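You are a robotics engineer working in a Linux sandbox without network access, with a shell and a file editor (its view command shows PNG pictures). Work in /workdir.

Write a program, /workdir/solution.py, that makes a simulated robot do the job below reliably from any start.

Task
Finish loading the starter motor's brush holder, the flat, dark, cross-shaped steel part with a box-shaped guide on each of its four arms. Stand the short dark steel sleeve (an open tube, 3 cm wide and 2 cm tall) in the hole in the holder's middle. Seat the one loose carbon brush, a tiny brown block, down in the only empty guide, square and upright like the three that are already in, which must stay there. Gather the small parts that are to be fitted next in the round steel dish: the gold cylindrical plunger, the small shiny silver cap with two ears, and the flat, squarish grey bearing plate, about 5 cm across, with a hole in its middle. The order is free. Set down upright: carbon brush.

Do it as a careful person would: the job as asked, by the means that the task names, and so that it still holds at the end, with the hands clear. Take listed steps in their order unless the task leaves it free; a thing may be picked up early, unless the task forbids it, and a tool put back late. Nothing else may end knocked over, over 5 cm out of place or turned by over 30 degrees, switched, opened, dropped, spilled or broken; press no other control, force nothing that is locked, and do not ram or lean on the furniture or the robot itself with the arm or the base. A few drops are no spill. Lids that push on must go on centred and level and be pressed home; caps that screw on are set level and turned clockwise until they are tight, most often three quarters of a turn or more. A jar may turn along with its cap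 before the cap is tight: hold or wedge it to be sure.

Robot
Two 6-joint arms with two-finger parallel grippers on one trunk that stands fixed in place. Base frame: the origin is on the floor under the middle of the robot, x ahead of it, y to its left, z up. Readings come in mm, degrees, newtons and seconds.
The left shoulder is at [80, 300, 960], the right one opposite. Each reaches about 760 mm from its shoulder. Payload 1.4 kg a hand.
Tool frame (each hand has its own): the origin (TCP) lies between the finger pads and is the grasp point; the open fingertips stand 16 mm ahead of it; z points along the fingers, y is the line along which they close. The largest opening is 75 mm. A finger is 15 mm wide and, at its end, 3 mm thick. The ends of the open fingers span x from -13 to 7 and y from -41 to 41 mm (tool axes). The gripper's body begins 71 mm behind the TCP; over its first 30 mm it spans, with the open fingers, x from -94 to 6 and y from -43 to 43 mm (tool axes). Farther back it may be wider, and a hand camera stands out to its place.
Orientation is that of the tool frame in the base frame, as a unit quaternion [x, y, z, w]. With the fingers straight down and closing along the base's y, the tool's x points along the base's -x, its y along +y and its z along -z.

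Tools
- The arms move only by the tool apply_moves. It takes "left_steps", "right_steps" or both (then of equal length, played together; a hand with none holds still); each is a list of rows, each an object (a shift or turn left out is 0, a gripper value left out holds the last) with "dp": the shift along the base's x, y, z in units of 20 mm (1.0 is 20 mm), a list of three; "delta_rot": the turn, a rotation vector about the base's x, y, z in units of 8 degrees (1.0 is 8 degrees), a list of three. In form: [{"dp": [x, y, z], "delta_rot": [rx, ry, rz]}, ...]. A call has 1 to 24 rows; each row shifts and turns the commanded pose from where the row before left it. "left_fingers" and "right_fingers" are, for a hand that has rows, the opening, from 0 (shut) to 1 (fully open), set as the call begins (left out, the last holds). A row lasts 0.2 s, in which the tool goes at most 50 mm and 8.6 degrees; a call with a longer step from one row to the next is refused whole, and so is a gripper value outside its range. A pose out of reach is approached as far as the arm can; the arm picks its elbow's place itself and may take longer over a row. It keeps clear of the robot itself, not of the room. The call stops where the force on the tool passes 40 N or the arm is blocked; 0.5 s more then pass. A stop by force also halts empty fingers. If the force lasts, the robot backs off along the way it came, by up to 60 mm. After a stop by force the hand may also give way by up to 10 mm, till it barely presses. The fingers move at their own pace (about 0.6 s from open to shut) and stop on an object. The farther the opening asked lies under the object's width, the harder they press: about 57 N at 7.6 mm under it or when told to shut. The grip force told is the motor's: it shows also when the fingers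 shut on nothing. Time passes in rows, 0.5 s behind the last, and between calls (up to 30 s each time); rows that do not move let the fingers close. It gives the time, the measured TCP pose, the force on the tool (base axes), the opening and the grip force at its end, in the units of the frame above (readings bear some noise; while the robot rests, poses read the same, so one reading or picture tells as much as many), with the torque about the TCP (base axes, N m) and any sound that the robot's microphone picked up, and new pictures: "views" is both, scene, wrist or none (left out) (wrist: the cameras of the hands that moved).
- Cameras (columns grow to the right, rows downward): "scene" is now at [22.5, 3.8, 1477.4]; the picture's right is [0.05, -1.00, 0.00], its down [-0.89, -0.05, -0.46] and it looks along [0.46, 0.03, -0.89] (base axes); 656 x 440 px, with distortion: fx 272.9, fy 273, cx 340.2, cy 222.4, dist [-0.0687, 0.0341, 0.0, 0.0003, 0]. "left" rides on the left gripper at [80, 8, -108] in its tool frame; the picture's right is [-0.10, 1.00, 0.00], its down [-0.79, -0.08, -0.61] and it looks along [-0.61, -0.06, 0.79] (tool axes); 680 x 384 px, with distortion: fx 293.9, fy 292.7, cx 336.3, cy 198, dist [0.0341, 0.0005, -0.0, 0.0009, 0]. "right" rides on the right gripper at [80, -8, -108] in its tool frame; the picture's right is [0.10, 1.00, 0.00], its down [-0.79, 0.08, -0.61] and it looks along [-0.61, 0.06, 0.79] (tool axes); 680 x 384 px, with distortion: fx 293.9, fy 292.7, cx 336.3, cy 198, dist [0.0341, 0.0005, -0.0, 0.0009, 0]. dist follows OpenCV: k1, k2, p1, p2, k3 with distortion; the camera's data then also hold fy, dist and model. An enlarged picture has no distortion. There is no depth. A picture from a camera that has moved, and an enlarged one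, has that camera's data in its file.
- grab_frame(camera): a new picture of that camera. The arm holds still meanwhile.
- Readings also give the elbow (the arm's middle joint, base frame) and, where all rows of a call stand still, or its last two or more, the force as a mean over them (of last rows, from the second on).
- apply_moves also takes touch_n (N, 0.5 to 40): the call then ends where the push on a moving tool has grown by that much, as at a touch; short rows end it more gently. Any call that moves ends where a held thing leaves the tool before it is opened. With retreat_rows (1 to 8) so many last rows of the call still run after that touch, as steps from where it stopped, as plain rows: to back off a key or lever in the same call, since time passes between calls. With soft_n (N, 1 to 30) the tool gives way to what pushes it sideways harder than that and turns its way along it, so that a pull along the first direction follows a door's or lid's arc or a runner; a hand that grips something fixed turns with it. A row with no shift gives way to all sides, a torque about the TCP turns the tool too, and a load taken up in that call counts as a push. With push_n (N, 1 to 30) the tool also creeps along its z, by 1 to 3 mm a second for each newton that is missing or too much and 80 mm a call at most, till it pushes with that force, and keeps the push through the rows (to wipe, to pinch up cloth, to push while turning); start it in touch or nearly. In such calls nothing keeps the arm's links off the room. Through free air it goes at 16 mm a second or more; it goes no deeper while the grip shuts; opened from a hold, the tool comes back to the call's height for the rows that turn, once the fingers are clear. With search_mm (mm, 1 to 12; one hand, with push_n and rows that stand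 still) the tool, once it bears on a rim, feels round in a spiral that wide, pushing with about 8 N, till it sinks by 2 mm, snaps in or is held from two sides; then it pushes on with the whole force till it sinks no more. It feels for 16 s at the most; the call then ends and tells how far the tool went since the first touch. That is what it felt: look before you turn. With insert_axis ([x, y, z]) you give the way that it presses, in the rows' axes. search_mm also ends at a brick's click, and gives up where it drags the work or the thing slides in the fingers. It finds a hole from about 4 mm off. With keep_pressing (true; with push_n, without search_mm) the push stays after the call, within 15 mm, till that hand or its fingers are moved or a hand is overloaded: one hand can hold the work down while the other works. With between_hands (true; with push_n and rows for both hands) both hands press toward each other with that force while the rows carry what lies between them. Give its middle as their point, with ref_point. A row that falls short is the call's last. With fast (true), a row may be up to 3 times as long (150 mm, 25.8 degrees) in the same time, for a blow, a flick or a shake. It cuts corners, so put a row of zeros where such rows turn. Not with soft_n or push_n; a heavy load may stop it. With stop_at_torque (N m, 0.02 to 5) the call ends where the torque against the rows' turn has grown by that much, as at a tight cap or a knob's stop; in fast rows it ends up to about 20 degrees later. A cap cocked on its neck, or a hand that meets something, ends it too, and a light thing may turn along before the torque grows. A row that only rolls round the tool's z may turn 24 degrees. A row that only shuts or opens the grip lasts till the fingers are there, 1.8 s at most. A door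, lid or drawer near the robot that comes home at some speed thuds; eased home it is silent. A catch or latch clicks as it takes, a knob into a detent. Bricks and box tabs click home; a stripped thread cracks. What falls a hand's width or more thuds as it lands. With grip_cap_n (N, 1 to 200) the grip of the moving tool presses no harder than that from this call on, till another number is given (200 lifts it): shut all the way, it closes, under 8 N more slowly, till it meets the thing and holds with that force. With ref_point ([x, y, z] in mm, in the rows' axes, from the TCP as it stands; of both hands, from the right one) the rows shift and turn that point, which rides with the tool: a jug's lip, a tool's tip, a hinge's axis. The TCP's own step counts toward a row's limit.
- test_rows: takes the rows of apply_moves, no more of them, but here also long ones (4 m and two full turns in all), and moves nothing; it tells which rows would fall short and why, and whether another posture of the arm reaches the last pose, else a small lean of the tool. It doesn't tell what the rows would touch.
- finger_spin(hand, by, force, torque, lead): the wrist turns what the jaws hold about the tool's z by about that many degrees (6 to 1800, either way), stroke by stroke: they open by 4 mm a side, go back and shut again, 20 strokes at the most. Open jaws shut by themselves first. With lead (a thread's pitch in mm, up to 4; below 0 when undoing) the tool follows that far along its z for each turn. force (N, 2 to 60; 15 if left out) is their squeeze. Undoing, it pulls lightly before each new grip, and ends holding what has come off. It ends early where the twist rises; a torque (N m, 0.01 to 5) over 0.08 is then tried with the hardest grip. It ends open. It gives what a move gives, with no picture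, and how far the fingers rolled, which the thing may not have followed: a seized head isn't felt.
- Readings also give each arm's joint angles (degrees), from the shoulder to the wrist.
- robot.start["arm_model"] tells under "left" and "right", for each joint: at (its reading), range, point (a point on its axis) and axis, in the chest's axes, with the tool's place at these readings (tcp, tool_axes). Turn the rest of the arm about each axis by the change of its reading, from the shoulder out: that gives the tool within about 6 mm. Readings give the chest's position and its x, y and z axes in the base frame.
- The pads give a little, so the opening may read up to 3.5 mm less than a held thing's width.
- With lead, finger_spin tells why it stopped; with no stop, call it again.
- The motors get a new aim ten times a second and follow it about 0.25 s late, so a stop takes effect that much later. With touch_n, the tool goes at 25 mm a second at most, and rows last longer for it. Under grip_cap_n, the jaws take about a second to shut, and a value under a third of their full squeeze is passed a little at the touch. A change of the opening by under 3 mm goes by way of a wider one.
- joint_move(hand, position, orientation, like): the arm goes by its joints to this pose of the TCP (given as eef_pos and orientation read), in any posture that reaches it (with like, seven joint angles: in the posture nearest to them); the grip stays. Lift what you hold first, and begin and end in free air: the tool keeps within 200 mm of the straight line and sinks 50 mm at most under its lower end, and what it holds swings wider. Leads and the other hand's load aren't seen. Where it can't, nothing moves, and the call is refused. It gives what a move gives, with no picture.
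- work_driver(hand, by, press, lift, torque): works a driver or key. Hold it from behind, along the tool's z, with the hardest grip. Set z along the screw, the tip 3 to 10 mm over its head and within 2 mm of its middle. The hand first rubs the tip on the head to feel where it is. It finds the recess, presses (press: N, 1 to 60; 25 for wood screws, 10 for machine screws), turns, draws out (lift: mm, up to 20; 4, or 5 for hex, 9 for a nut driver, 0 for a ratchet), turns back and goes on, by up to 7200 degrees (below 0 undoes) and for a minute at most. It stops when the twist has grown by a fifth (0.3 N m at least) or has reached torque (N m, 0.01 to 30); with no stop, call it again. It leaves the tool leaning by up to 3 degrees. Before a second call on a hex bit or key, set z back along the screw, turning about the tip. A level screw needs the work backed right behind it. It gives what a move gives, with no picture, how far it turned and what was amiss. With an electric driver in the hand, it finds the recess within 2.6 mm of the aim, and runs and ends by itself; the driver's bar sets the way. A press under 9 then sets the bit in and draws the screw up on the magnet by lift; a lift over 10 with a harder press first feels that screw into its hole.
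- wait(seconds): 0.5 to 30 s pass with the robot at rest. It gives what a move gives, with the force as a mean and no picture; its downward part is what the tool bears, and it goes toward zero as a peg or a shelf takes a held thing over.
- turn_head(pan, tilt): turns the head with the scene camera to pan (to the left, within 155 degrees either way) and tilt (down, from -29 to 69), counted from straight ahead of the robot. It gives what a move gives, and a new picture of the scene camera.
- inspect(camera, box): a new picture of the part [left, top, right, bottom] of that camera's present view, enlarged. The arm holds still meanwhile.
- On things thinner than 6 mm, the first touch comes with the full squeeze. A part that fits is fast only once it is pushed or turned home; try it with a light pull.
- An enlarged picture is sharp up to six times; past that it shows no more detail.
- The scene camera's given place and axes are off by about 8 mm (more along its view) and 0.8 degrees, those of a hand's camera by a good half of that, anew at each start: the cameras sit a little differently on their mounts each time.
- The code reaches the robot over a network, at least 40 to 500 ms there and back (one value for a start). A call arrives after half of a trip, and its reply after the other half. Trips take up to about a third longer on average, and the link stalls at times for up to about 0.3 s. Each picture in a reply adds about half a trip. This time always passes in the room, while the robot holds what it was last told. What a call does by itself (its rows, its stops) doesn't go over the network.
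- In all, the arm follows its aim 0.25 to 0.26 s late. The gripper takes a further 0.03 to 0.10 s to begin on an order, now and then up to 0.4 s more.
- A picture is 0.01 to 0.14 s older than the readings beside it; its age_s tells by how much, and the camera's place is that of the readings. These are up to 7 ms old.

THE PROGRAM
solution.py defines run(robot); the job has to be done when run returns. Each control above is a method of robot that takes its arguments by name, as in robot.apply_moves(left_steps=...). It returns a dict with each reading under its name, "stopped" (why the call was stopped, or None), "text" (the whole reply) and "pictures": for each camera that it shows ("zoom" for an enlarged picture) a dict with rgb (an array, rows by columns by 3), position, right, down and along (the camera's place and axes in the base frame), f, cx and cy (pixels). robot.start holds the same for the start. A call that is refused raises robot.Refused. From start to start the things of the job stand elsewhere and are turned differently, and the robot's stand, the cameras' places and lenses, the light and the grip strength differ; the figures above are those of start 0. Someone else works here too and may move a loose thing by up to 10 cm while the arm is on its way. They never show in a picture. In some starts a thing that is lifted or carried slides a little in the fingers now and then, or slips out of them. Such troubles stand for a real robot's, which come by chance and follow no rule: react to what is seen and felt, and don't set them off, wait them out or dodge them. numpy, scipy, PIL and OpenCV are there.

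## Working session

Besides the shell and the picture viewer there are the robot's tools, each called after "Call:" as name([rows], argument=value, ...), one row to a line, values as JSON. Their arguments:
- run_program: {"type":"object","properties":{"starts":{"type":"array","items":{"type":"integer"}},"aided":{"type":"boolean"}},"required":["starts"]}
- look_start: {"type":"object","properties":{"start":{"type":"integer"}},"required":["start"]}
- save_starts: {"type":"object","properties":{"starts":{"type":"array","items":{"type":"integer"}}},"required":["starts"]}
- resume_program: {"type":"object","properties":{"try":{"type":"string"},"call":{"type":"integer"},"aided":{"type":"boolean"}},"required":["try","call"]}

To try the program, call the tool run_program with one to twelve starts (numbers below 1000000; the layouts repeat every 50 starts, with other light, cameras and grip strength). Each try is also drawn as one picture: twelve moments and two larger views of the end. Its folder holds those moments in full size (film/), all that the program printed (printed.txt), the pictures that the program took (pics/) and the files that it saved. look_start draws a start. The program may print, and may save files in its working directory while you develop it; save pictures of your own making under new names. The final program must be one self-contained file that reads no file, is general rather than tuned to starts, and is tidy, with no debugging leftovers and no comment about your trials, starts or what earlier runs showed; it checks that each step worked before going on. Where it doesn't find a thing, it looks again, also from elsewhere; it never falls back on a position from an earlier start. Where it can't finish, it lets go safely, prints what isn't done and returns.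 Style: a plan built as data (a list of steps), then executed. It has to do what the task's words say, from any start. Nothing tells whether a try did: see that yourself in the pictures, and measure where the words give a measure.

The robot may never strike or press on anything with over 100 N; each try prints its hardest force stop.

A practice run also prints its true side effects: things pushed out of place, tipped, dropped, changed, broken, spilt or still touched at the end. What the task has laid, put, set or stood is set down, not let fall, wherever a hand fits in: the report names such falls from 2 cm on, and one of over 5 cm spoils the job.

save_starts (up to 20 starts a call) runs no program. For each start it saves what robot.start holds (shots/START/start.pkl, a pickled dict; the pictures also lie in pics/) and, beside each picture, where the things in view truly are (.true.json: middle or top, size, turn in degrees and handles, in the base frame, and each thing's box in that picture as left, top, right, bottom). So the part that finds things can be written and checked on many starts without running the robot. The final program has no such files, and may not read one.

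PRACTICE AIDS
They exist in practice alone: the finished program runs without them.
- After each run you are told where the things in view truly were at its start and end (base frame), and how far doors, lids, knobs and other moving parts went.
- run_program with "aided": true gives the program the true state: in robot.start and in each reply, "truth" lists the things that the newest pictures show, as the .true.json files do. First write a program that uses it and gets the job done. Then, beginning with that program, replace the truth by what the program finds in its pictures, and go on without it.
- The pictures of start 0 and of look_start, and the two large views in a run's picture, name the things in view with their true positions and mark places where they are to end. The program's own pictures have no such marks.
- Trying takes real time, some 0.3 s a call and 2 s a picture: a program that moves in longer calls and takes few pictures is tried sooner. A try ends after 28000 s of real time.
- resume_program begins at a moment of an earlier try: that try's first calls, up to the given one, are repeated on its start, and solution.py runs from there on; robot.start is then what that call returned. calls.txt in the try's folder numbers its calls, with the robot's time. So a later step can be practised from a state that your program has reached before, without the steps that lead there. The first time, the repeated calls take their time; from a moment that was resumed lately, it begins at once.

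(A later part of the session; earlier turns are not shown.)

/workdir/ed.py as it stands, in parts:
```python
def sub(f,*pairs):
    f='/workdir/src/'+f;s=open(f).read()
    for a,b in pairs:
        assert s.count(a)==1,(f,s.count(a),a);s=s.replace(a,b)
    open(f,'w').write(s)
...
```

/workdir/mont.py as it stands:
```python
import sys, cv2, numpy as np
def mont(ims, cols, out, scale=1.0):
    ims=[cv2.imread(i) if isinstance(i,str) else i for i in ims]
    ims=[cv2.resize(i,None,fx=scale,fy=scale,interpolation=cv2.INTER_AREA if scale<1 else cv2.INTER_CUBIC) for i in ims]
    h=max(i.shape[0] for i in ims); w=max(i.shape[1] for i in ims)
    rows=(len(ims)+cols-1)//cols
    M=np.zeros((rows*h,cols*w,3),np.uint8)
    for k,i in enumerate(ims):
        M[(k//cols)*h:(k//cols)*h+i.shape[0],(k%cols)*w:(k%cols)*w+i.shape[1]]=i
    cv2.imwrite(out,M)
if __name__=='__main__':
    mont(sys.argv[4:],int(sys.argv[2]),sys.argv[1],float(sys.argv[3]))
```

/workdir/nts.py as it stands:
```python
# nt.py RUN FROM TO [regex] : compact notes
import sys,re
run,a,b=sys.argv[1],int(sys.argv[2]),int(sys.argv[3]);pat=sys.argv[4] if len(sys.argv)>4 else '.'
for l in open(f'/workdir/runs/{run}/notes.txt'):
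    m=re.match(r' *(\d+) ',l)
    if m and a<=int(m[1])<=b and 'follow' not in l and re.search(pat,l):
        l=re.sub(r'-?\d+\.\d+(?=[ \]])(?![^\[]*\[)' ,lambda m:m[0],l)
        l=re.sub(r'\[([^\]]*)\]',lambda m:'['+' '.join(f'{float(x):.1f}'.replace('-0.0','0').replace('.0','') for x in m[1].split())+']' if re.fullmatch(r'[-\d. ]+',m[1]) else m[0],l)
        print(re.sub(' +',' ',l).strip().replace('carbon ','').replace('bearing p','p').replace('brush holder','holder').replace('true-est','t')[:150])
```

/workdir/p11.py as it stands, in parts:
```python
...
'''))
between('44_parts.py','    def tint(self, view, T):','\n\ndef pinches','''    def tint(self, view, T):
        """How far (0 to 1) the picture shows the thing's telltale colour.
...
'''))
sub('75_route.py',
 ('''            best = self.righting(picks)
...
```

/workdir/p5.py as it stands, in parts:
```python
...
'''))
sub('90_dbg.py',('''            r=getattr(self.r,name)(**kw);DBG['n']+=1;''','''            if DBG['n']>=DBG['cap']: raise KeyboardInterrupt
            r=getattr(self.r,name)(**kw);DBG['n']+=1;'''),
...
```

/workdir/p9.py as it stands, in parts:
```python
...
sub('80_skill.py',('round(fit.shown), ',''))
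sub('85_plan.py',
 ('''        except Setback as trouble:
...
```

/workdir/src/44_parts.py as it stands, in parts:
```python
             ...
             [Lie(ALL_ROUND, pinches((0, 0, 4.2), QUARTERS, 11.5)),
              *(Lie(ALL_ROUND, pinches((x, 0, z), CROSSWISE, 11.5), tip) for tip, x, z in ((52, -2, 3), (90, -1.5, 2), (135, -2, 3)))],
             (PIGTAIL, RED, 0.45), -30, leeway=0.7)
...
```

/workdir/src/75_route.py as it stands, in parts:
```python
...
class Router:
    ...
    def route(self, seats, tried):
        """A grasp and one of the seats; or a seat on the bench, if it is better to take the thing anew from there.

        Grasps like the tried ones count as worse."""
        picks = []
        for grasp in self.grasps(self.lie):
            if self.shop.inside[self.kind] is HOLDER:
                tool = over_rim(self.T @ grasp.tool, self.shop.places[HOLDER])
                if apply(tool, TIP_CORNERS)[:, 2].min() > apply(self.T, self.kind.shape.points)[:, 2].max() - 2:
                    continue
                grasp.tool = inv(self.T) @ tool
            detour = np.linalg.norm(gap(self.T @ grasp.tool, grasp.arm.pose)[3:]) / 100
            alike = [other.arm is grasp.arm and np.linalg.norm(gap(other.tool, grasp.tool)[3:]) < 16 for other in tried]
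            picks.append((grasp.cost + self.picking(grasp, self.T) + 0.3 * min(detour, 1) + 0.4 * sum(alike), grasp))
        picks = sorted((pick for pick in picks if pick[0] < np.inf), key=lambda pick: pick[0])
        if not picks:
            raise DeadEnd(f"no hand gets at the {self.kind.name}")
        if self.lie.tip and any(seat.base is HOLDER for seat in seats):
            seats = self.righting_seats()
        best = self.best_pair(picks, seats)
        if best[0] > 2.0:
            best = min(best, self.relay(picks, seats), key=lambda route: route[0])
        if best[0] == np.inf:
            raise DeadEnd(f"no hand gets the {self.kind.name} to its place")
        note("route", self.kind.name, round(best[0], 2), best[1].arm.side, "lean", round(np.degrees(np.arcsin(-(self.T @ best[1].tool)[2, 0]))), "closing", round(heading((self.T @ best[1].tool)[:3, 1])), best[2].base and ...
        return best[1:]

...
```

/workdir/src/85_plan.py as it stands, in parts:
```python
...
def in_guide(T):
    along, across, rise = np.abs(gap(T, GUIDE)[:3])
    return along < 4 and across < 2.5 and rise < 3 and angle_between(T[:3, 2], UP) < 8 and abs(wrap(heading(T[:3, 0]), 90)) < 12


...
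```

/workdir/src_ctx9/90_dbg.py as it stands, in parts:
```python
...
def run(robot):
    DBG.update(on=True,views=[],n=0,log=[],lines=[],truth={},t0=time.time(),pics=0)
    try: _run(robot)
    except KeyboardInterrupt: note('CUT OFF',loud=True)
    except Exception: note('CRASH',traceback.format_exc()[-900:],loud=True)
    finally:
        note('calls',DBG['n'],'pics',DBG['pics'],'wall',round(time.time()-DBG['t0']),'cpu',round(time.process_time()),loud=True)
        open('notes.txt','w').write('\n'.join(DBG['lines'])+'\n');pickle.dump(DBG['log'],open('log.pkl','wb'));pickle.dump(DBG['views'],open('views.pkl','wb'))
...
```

Call:
run_program(starts=[108,102,105,112,113,114], aided=true)

```text
start 108: the program ran to its end; ended at 520 s after 241 calls; force stops 0; side effects: none; picture: runs/028_start108/film.png
truly, at the start (base frame, mm): keeper sleeve middle [512.0, 149.0, 809.0], turned -175.0 degrees; bore of the brush holder top [570.0, -100.0, 800.0], turned -90.0 degrees; worn carbon brush middle [501.0, -315.0, 807.0], turned 3.0 degrees; right brush guide top [570.0, -126.0, 803.0], turned -90.0 degrees; solenoid plunger middle [452.0, 247.0, 809.0], turned -149.0 degrees; dish top [620.0, 100.0, 814.0], turned -90.0 degrees; shaft cap middle [668.0, -73.0, 807.0], turned 21.0 degrees; bearing plate middle [492.0, 330.0, 804.0], turned -84.0 degrees; steel parts dish middle [620.0, 100.0, 821.0], turned -90.0 degrees; carbon brush middle [545.0, -100.0, 810.0], turned -90.0 degrees; carbon brush middle [570.0, -75.0, 810.0], turned -90.0 degrees; brush holder middle [570.0, -100.0, 806.0], turned -90.0 degrees; carbon brush middle [596.0, -100.0, 810.0], turned -90.0 degrees
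truly, at the end (base frame, mm): keeper sleeve middle [512.0, 149.0, 809.0], turned -175.0 degrees; bore of the brush holder top [570.0, -96.0, 800.0], turned -89.0 degrees; worn carbon brush middle [570.0, -120.0, 810.0], turned 91.0 degrees; right brush guide top [571.0, -121.0, 803.0], turned -89.0 degrees; solenoid plunger middle [452.0, 247.0, 809.0], turned -149.0 degrees; dish top [620.0, 100.0, 814.0], turned -90.0 degrees; shaft cap middle [668.0, -73.0, 807.0], turned 21.0 degrees; bearing plate middle [492.0, 330.0, 804.0], turned -84.0 degrees; steel parts dish middle [620.0, 100.0, 821.0], turned -90.0 degrees
truly, parts that move: centre plate turns from 0 (shut) to 360 (open) degrees: 0 at the start, 0 to 0 on the way, 0 at the end; spring coil slides from 0 (shut) to 5 (open) mm: 0 at the start, 0 to 0 on the way, 0 at the end
All steps are done.
241 calls 241 pics 113 wall 386 cpu 98

start 102: the program ran to its end; ended at 536 s after 241 calls; force stops 0; side effects: none; picture: runs/028_start102/film.png
truly, at the start (base frame, mm): keeper sleeve middle [399.0, 19.0, 809.0], turned 72.0 degrees; bore of the brush holder top [520.0, -50.0, 800.0], turned -90.0 degrees; worn carbon brush middle [389.0, -127.0, 807.0], turned 125.0 degrees; right brush guide top [520.0, -76.0, 803.0], turned -90.0 degrees; solenoid plunger middle [398.0, 290.0, 809.0], turned -149.0 degrees; dish top [570.0, 150.0, 814.0], turned -90.0 degrees; shaft cap middle [559.0, 27.0, 807.0], turned -137.0 degrees; bearing plate middle [452.0, 400.0, 804.0], turned 44.0 degrees; steel parts dish middle [570.0, 150.0, 821.0], turned -90.0 degrees; carbon brush middle [495.0, -50.0, 810.0], turned -90.0 degrees; brush holder middle [520.0, -50.0, 806.0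], turned -90.0 degrees; carbon brush middle [546.0, -50.0, 810.0], turned -90.0 degrees; carbon brush middle [520.0, -24.0, 810.0], turned -90.0 degrees; scrap of emery cloth middle [712.0, -115.0, 806.0], its own corners [[696.0, -72.0, 805.0], [692.0, -157.0, 807.0], [729.0, -158.0, 806.0], [732.0, -74.0, 807.0]], 94% lying open
truly, at the end (base frame, mm): keeper sleeve middle [399.0, 19.0, 809.0], turned 72.0 degrees; bore of the brush holder top [521.0, -52.0, 800.0], turned -88.0 degrees; worn carbon brush middle [523.0, -78.0, 810.0], turned 91.0 degrees; right brush guide top [522.0, -77.0, 803.0], turned -88.0 degrees; solenoid plunger middle [398.0, 290.0, 809.0], turned -149.0 degrees; dish top [570.0, 150.0, 814.0], turned -90.0 degrees; shaft cap middle [559.0, 27.0, 807.0], turned -137.0 degrees; bearing plate middle [452.0, 400.0, 804.0], turned 44.0 degrees; steel parts dish middle [570.0, 150.0, 821.0], turned -90.0 degrees
truly, parts that move: centre plate turns from 0 (shut) to 360 (open) degrees: 0 at the start, 0 to 0 on the way, 0 at the end; spring coil slides from 0 (shut) to 5 (open) mm: 0 at the start, 0 to 0 on the way, 0 at the end; tester switch turns from -18 (shut) to 18 (open) degrees: -17.9 at the start, -17.9 to -17.9 on the way, -17.9 at the end
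All steps are done.
241 calls 241 pics 112 wall 379 cpu 102

start 105: the program ran to its end; ended at 267 s after 135 calls; force stops 0; side effects: carbon brush tipped; picture: runs/028_start105/film.png
truly, at the start (base frame, mm): keeper sleeve middle [330.0, -40.0, 809.0], turned -110.0 degrees; bore of the brush holder top [470.0, -150.0, 800.0], turned -90.0 degrees; worn carbon brush middle [355.0, -339.0, 807.0], turned -4.0 degrees; right brush guide top [470.0, -176.0, 803.0], turned -90.0 degrees; solenoid plunger middle [355.0, 127.0, 809.0], turned -97.0 degrees; dish top [514.0, 2.0, 814.0], turned -180.0 degrees; shaft cap middle [549.0, -155.0, 807.0], turned -136.0 degrees; bearing plate middle [401.0, 248.0, 804.0], turned 175.0 degrees; steel parts dish middle [514.0, 2.0, 821.0], turned -180.0 degrees; carbon brush middle [445.0, -150.0, 810.0], turned -90.0 degrees; carbon brush middle [470.0, -124.0, 810.0], turned -90.0 degrees; brush holder middle [470.0, -150.0, 806.0], turned -90.0 degrees; carbon brush middle [496.0, -150.0, 810.0], turned -90.0 degrees; spotted rag middle [754.0, 140.0, 807.0], its own corners [[652.0, 250.0, 801.0], [653.0, 43.0, 801.0], [852.0, 52.0, 801.0], [861.0, 228.0, 801.0]], 74% lying open; taped carton middle [705.0, 13.0, 818.0], turned -89.0 degrees
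truly, at the end (base frame, mm): keeper sleeve middle [330.0, -40.0, 809.0], turned -110.0 degrees; bore of the brush holder top [470.0, -150.0, 800.0], turned -90.0 degrees; worn carbon brush middle [473.0, -174.0, 812.0], turned 91.0 degrees; right brush guide top [470.0, -176.0, 803.0], turned -90.0 degrees; solenoid plunger middle [355.0, 127.0, 809.0], turned -97.0 degrees; dish top [514.0, 2.0, 814.0], turned -180.0 degrees; shaft cap middle [549.0, -155.0, 807.0], turned -136.0 degrees; bearing plate middle [401.0, 248.0, 804.0], turned 175.0 degrees; steel parts dish middle [514.0, 2.0, 821.0], turned -180.0 degrees; carbon brush middle [445.0, -150.0, 810.0], turned -90.0 degrees; brush holder middle [470.0, -150.0, 806.0], turned -90.0 degrees
truly, parts that move: centre plate turns from 0 (shut) to 360 (open) degrees: 0 at the start, 0 to 0 on the way, 0 at the end; spring coil slides from 0 (shut) to 5 (open) mm: 0 at the start, 0 to 0 on the way, 0 at the end
Not done: seat the carbon brush in the empty guide
135 calls 135 pics 73 wall 234 cpu 65

start 112: the program ran to its end; ended at 224 s after 102 calls; force stops 0; side effects: none; picture: runs/028_start112/film.png
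truly, at the start (base frame, mm): keeper sleeve middle [344.0, 3.0, 809.0], turned -36.0 degrees; bore of the brush holder top [470.0, -100.0, 800.0], turned -90.0 degrees; worn carbon brush middle [392.0, -146.0, 807.0], turned -156.0 degrees; right brush guide top [470.0, -126.0, 803.0], turned -90.0 degrees; solenoid plunger middle [344.0, 191.0, 809.0], turned 50.0 degrees; shaft cap middle [584.0, -92.0, 807.0], turned 85.0 degrees; bearing plate middle [374.0, 328.0, 804.0], turned 163.0 degrees; steel parts dish middle [507.0, 243.0, 821.0], turned -170.0 degrees; carbon brush middle [445.0, -100.0, 810.0], turned -90.0 degrees; brush holder middle [470.0, -100.0, 806.0], turned -90.0 degrees; carbon brush middle [496.0, -100.0, 810.0], turned -90.0 degrees; carbon brush middle [470.0, -74.0, 810.0], turned -90.0 degrees; scrap of emery cloth middle [662.0, -165.0, 806.0], its own corners [[646.0, -122.0, 805.0], [642.0, -207.0, 807.0], [679.0, -208.0, 806.0], [682.0, -124.0, 807.0]], 94% lying open; starter armature middle [741.0, -60.0, 834.0], turned -131.0 degrees; green screwdriver middle [755.0, -306.0, 814.0], turned -156.0 degrees; rubber ring middle [772.0, -133.0, 806.0], turned -90.0 degrees
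truly, at the end (base frame, mm): keeper sleeve middle [344.0, 3.0, 809.0], turned -36.0 degrees; bore of the brush holder top [470.0, -100.0, 800.0], turned -90.0 degrees; worn carbon brush middle [470.0, -125.0, 810.0], turned 89.0 degrees; right brush guide top [470.0, -126.0, 803.0], turned -90.0 degrees; solenoid plunger middle [344.0, 191.0, 809.0], turned 50.0 degrees; dish top [507.0, 243.0, 814.0], turned -170.0 degrees; shaft cap middle [584.0, -92.0, 807.0], turned 85.0 degrees; bearing plate middle [374.0, 328.0, 804.0], turned 163.0 degrees; steel parts dish middle [507.0, 243.0, 821.0], turned -170.0 degrees
truly, parts that move: centre plate turns from 0 (shut) to 360 (open) degrees: 0 at the start, 0 to 0 on the way, 0 at the end; spring coil slides from 0 (shut) to 5 (open) mm: 0 at the start, 0 to 0 on the way, 0 at the end
All steps are done.
102 calls 102 pics 55 wall 181 cpu 53

start 113: the program ran to its end; ended at 615 s after 275 calls; force stops 0; side effects: none; picture: runs/028_start113/film.png
truly, at the start (base frame, mm): keeper sleeve middle [406.0, 139.0, 809.0], turned 169.0 degrees; bore of the brush holder top [520.0, -50.0, 800.0], turned -90.0 degrees; worn carbon brush middle [583.0, -150.0, 807.0], turned 79.0 degrees; right brush guide top [520.0, -76.0, 803.0], turned -90.0 degrees; solenoid plunger middle [402.0, 225.0, 809.0], turned -122.0 degrees; dish top [570.0, 150.0, 814.0], turned -90.0 degrees; shaft cap middle [572.0, 25.0, 807.0], turned 110.0 degrees; bearing plate middle [408.0, 361.0, 804.0], turned 173.0 degrees; steel parts dish middle [570.0, 150.0, 821.0], turned -90.0 degrees; carbon brush middle [495.0, -50.0, 810.0], turned -90.0 degrees; brush holder middle [520.0, -50.0, 806.0],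 turned -90.0 degrees; carbon brush middle [546.0, -50.0, 810.0], turned -90.0 degrees; carbon brush middle [520.0, -24.0, 810.0], turned -90.0 degrees; scrap of emery cloth middle [712.0, -115.0, 806.0], its own corners [[696.0, -72.0, 805.0], [692.0, -157.0, 807.0], [729.0, -158.0, 806.0], [732.0, -74.0, 807.0]], 94% lying open
truly, at the end (base frame, mm): keeper sleeve middle [406.0, 139.0, 809.0], turned 169.0 degrees; bore of the brush holder top [520.0, -50.0, 800.0], turned -90.0 degrees; worn carbon brush middle [520.0, -76.0, 810.0], turned -90.0 degrees; right brush guide top [520.0, -76.0, 803.0], turned -90.0 degrees; solenoid plunger middle [402.0, 225.0, 809.0], turned -122.0 degrees; dish top [570.0, 150.0, 814.0], turned -90.0 degrees; shaft cap middle [572.0, 25.0, 807.0], turned 110.0 degrees; bearing plate middle [408.0, 361.0, 804.0], turned 173.0 degrees; steel parts dish middle [570.0, 150.0, 821.0], turned -90.0 degrees
truly, parts that move: spring coil slides from 0 (shut) to 5 (open) mm: 0 at the start, 0 to 0 on the way, 0 at the end; centre plate turns from 0 (shut) to 360 (open) degrees: 0 at the start, 0 to 0 on the way, 0 at the end; tester switch turns from -18 (shut) to 18 (open) degrees: -17.9 at the start, -17.9 to -17.9 on the way, -17.9 at the end
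All steps are done.
275 calls 275 pics 130 wall 417 cpu 113

start 114: the program ran to its end; ended at 275 s after 137 calls; force stops 0; side effects: none; picture: runs/028_start114/film.png
truly, at the start (base frame, mm): keeper sleeve middle [380.0, -38.0, 809.0], turned 7.0 degrees; bore of the brush holder top [470.0, -150.0, 800.0], turned -90.0 degrees; worn carbon brush middle [492.0, -278.0, 807.0], turned 51.0 degrees; right brush guide top [470.0, -176.0, 803.0], turned -90.0 degrees; solenoid plunger middle [391.0, 44.0, 809.0], turned 51.0 degrees; dish top [520.0, 50.0, 814.0], turned -90.0 degrees; shaft cap middle [553.0, -239.0, 807.0], turned -128.0 degrees; bearing plate middle [434.0, 275.0, 804.0], turned -88.0 degrees; steel parts dish middle [520.0, 50.0, 821.0], turned -90.0 degrees; carbon brush middle [445.0, -150.0, 810.0], turned -90.0 degrees; carbon brush middle [470.0, -124.0, 810.0], turned -90.0 degrees; brush holder middle [470.0, -150.0, 806.0], turned -90.0 degrees; carbon brush middle [496.0, -150.0, 810.0], turned -90.0 degrees
truly, at the end (base frame, mm): keeper sleeve middle [380.0, -38.0, 809.0], turned 7.0 degrees; bore of the brush holder top [470.0, -150.0, 800.0], turned -90.0 degrees; worn carbon brush middle [470.0, -175.0, 810.0], turned 90.0 degrees; right brush guide top [470.0, -176.0, 803.0], turned -90.0 degrees; solenoid plunger middle [391.0, 44.0, 809.0], turned 51.0 degrees; dish top [520.0, 50.0, 814.0], turned -90.0 degrees; shaft cap middle [553.0, -239.0, 807.0], turned -128.0 degrees; bearing plate middle [434.0, 275.0, 804.0], turned -88.0 degrees; steel parts dish middle [520.0, 50.0, 821.0], turned -90.0 degrees; carbon brush middle [445.0, -150.0, 810.0], turned -90.0 degrees; brush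 holder middle [470.0, -150.0, 806.0], turned -90.0 degrees; carbon brush middle [496.0, -150.0, 810.0], turned -90.0 degrees
truly, parts that move: spring coil slides from 0 (shut) to 5 (open) mm: 0 at the start, 0 to 0 on the way, 0 at the end; centre plate turns from 0 (shut) to 360 (open) degrees: 0 at the start, 0 to 0 on the way, 0 at the end
Not done: seat the carbon brush in the empty guide
137 calls 137 pics 80 wall 257 cpu 85
```

```bash
cd /workdir && for s in 108 102 105 113 114; do echo "== $s"; python nts.py 028_start$s 0 999 'SABOT|SETBACK|route' | sed 's/seat the brush in the empty guide//' | cut -c1-130; done; python nts.py 028_start114 60 137 'sight|search|test' | cut -c1-160
```

```text
== 108
12 route brush 3.05 right lean 10 closing 93 [460 -365 800] 60
37 SABOTAGE brush [501.0, -316.0, 807.0] tilt 0
37 SETBACK  *
56 route brush 2.42 right lean 10 closing 4 [495 -330 800] 60
76 route brush 1.17 right lean -35 closing -31 holder [26 0 3] 180
100 SABOTAGE brush [573.0, -126.0, 812.0] tilt 58
100 SETBACK  *
119 route brush 2.28 right lean 37 closing 87 [457.4 -150.6 804.1] -60
140 route brush 1.41 right lean -20 closing 30 [458.6 -152.6 802] -60
162 route brush 1.9 right lean -30 closing 32 holder [26 0 3] 0
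166 route brush 2.28 right lean 10 closing 32 [460 -155 800] 90
187 route brush 1.61 right lean -35 closing 0 holder [26 0 3] 180
== 102
13 route brush 0.48 right lean -30 closing 34 holder [26 0 3] 180
25 SETBACK  the brush is not where it should be
36 route brush 0.92 right lean -35 closing -143 holder [26 0 3] 0
55 SABOTAGE brush [412.0, -203.0, 807.0] tilt 0
55 SETBACK  *
74 route brush 0.94 right lean -10 closing 32 holder [26 0 3] 180
99 SABOTAGE brush [523.0, -76.0, 812.0] tilt 61
99 SETBACK  *
118 route brush 2.12 left lean 47 closing 91 [387.4 -80.6 804.1] -60
148 route brush 1.2 right lean -30 closing 30 [387.6 -83.6 802] -30
174 route brush 1.62 right lean 42 closing 60 [390 -85 800] 120
195 route brush 1.06 right lean -35 closing 31 holder [26 0 3] 180
== 105
13 route brush 0.52 right lean -10 closing 88 holder [26 0 3] 0
40 SABOTAGE brush [320.0, -418.0, 806.0] tilt 90
40 SETBACK  *
52 route brush 0.9 right lean -10 closing 75 holder [26 0 3] 0
56 route brush 1.52 right lean -20 closing 75 [352.2 -400 802] 0
76 route brush 0.42 right lean -20 closing 0 holder [26 0 3] 180
99 SABOTAGE brush [473.0, -174.0, 812.0] tilt 58
99 SETBACK  *
118 SETBACK  no hand gets at the brush
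127 SETBACK  no hand gets at the brush
== 113
13 route brush 1.13 right lean -35 closing -14 holder [26 0 3] 180
37 SABOTAGE brush [583.0, -150.0, 807.0] tilt 0
37 SETBACK  *
56 route brush 1.23 right lean -35 closing -10 holder [26 0 3] 180
61 SETBACK  the brush is not where it should be
73 route brush 1.61 right lean 20 closing 78 [495 -155 800] 90
94 route brush 1.16 right lean -10 closing -1 holder [26 0 3] 180
123 SABOTAGE brush [523.0, -75.0, 812.0] tilt 58
123 SETBACK  *
143 route brush 2.22 left lean 41 closing 90 [422.4 -45.6 804.1] -60
165 SETBACK  the brush is not properly between the fingers
178 route brush 2.08 right lean 30 closing 91 [422.4 -115.6 804.1] -60
199 route brush 1.18 right lean -20 closing 32 [422.6 -118.6 802] -30
219 route brush 1.94 right lean -10 closing 149 holder [26 0 3] 0
== 114
12 route brush 0.83 right lean 0 closing 139 holder [26 0 3] 180
27 SETBACK  the brush is not where it should be
39 route brush 1.48 right lean 0 closing 142 holder [26 0 3] 180
58 SABOTAGE brush [490.0, -212.0, 807.0] tilt 0
58 SETBACK  *
77 route brush 1.87 right lean 20 closing 141 holder [26 0 3] 180
101 SABOTAGE brush [470.0, -175.0, 810.0] tilt 0
101 SETBACK  *
120 SETBACK  no hand gets at the brush
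129 SETBACK  no hand gets at the brush
75 search brush [486.5 -214.5 800] 0 0.63 [485.5 -212.9 800.4] | t [4.5 0.9 -0.4 -0.3]
76 sight brush 0.81 [-0.1 -0.2 0.2 -0.2 0 0.5] | t [4.6 1.1 -0.6 -0.8]
76 search brush [486.5 -214.5 800] 24 0.43 [483.6 -214.3 802.6] | t [6.4 2.3 -2.6 -1.4]
77 sight brush 0.85 [2.2 1.2 2.1 14.3 -17.2 -0.6] | t [4.2 1.1 -4.7 0]
81 sight brush 0.73 [-0.1 0.2 -0.1 0.2 0 0] | t [4.7 1 -0.5 -0.7]
84 sight brush 0.71 [0.2 0.5 -0.2 0 -0.1 0.4] | t [4.4 0.5 -0.3 -1.2]
97 sight holder 0.73 [0 0.2 -0.5 0.1 0.1 0.1] | t [5.2 1 0.5 -0.2]
118 search brush [464.3 -177 803] 0 0.78 [465.1 -176.2 803.1] | t [4.9 1.2 -0.1 -0.9]
119 sight brush 0.49 [-0.8 -0.1 -0.7 0.1 -0.5 -0.4] | t [5.8 1.3 0.5 -0.5]
119 search brush [464.3 -177 803] 24 0.5 [463.9 -178.4 806.2] | t [6 3.4 -3.2 -0.1]
120 sight brush 0.75 [0.2 2 0.9 20 -3.7 0.5] | t [5.9 1.4 -4 0.1]
120 test brush [25.3 -0.7 7 -3.1 4.1 179.7]
129 test brush [25.3 -0.7 7 -3.1 4.1 179.7]
129 test brush [25.3 -0.7 7 -3.1 4.1 179.7]
137 test brush [25.3 -0.7 7 -3.1 4.1 179.7]
```

```bash
cd /workdir && python nts.py 028_start105 99 135 'sight|search|test' | cut -c1-160;  python nts.py 028_start108 100 141 'sight|search|load|width|slid' | cut -c1-160; python mont.py v/a.jpg 2 0.6 runs/028_start105/o11[78]_carbon*.jpg runs/028_start114/o119_carbon*.jpg runs/028_start114/o120_carbon*.jpg
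```

```text
116 search brush [470.3 -175.1 803] 0 0.59 [469.9 -174.1 806.8] LIE1 | t [3.1 0.1 -3.8 89]
117 sight brush 0.69 [0.3 -0.2 -0.9 -0.2 0 1.3] LIE1 | t [2.9 0.3 -2.8 87.9]
117 search brush [470.3 -175.1 803] 24 0.48 [469.4 -174.2 811.4] LIE3 | t [3.6 0.2 -8.4 -95.8]
118 sight brush 0.73 [0.2 -0.3 -5 4.7 -59.2 3] LIE1 | t [3.4 0.5 -3.4 88.5]
118 test brush [24.6 -1.4 5.8 -42.2 39.5 86.2]
127 test brush [24.6 -1.4 5.8 -42.2 39.5 86.2]
127 test brush [24.6 -1.4 5.8 -42.2 39.5 86.2]
135 test brush [24.6 -1.4 5.8 -42.2 39.5 86.2]
117 search brush [575.4 -131.5 803] 0 0.56 [575.8 -129.5 807.1] LIE1 | t [-2.8 3.5 -4.1 93.8]
118 sight brush 0.52 [0.3 0.2 -0.2 -0.1 0 -0.2] LIE1 | t [-3.1 3.2 -3.9 94.1]
118 search brush [575.4 -131.5 803] 24 0.55 [574.9 -128.4 808.6] LIE1 | t [-1.9 2.4 -5.6 54.1]
119 sight brush 0.6 [-1.2 -2.3 -0.6 -25.1 9.1 -15.6] LIE1 | t [-0.7 4.7 -5 96.4]
123 sight brush 0.79 [0.1 -0.6 0 0.1 0.1 3.5] LIE1 | t [-3.3 3.8 -3.9 90.5]
126 sight brush 0.76 [1.2 -0.2 -0.3 0 0 0.1] LIE1 | t [-4.5 4.1 -3.6 90.5]
131 width 9.7 11.5
133 load brush 0.62 [-1.7 0.2 0.7 0 0.4 0] 9.7 | t [-5.5 3.6 -3.8 89.9]
140 sight brush 0.69 [0.3 0.5 0.8 32.6 19.3 0] LIE2 | t [-4.8 0 -4.8 153.2]
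```

View /workdir/v/a.jpg

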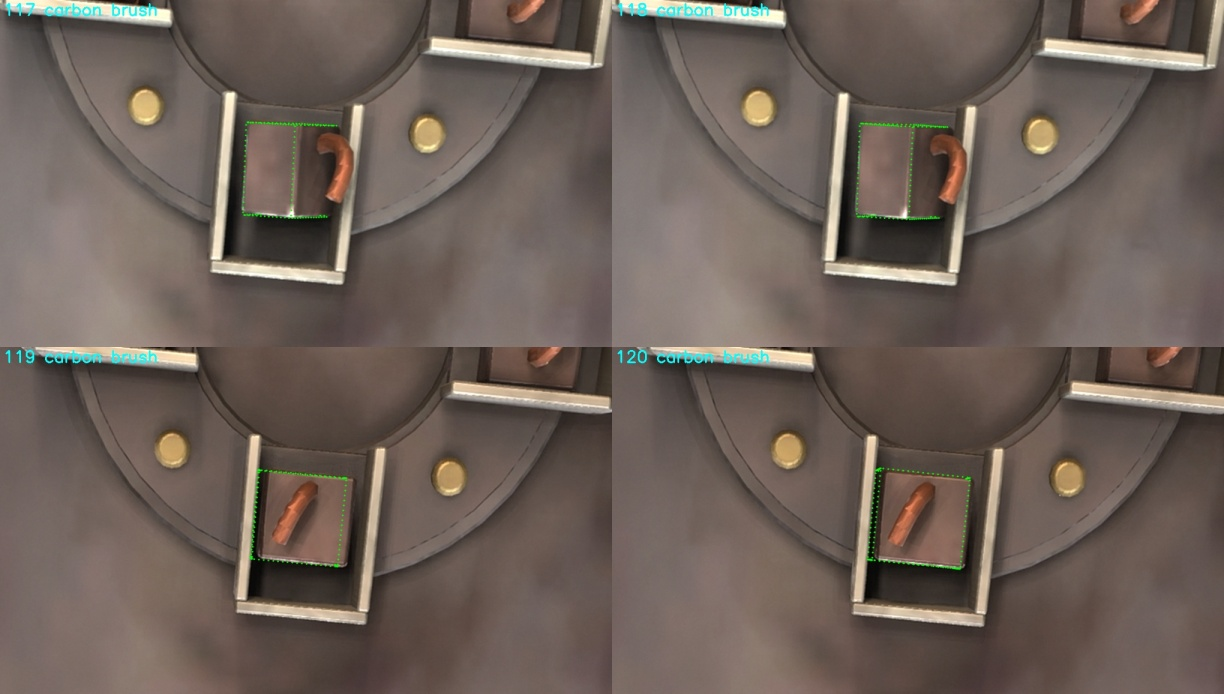

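```bash
cd /workdir && python - <<'EOF'
from ed import *
sub('75_route.py',('[:, 2].max() - 2:','[:, 2].max() - 0.8:'))
sub('44_parts.py',('((52, -2, 3),','((56, -2, 3),'))
sub('85_plan.py',('rise < 3 and','rise < 6 and'))
sub('90_dbg.py',("'cpu',round(time.process_time()),","'cpu',round(time.process_time()),'MB',__import__('resource').getrusage(0).ru_maxrss//1024,"))
EOF
python build.py
```

```text
1979 lines
```

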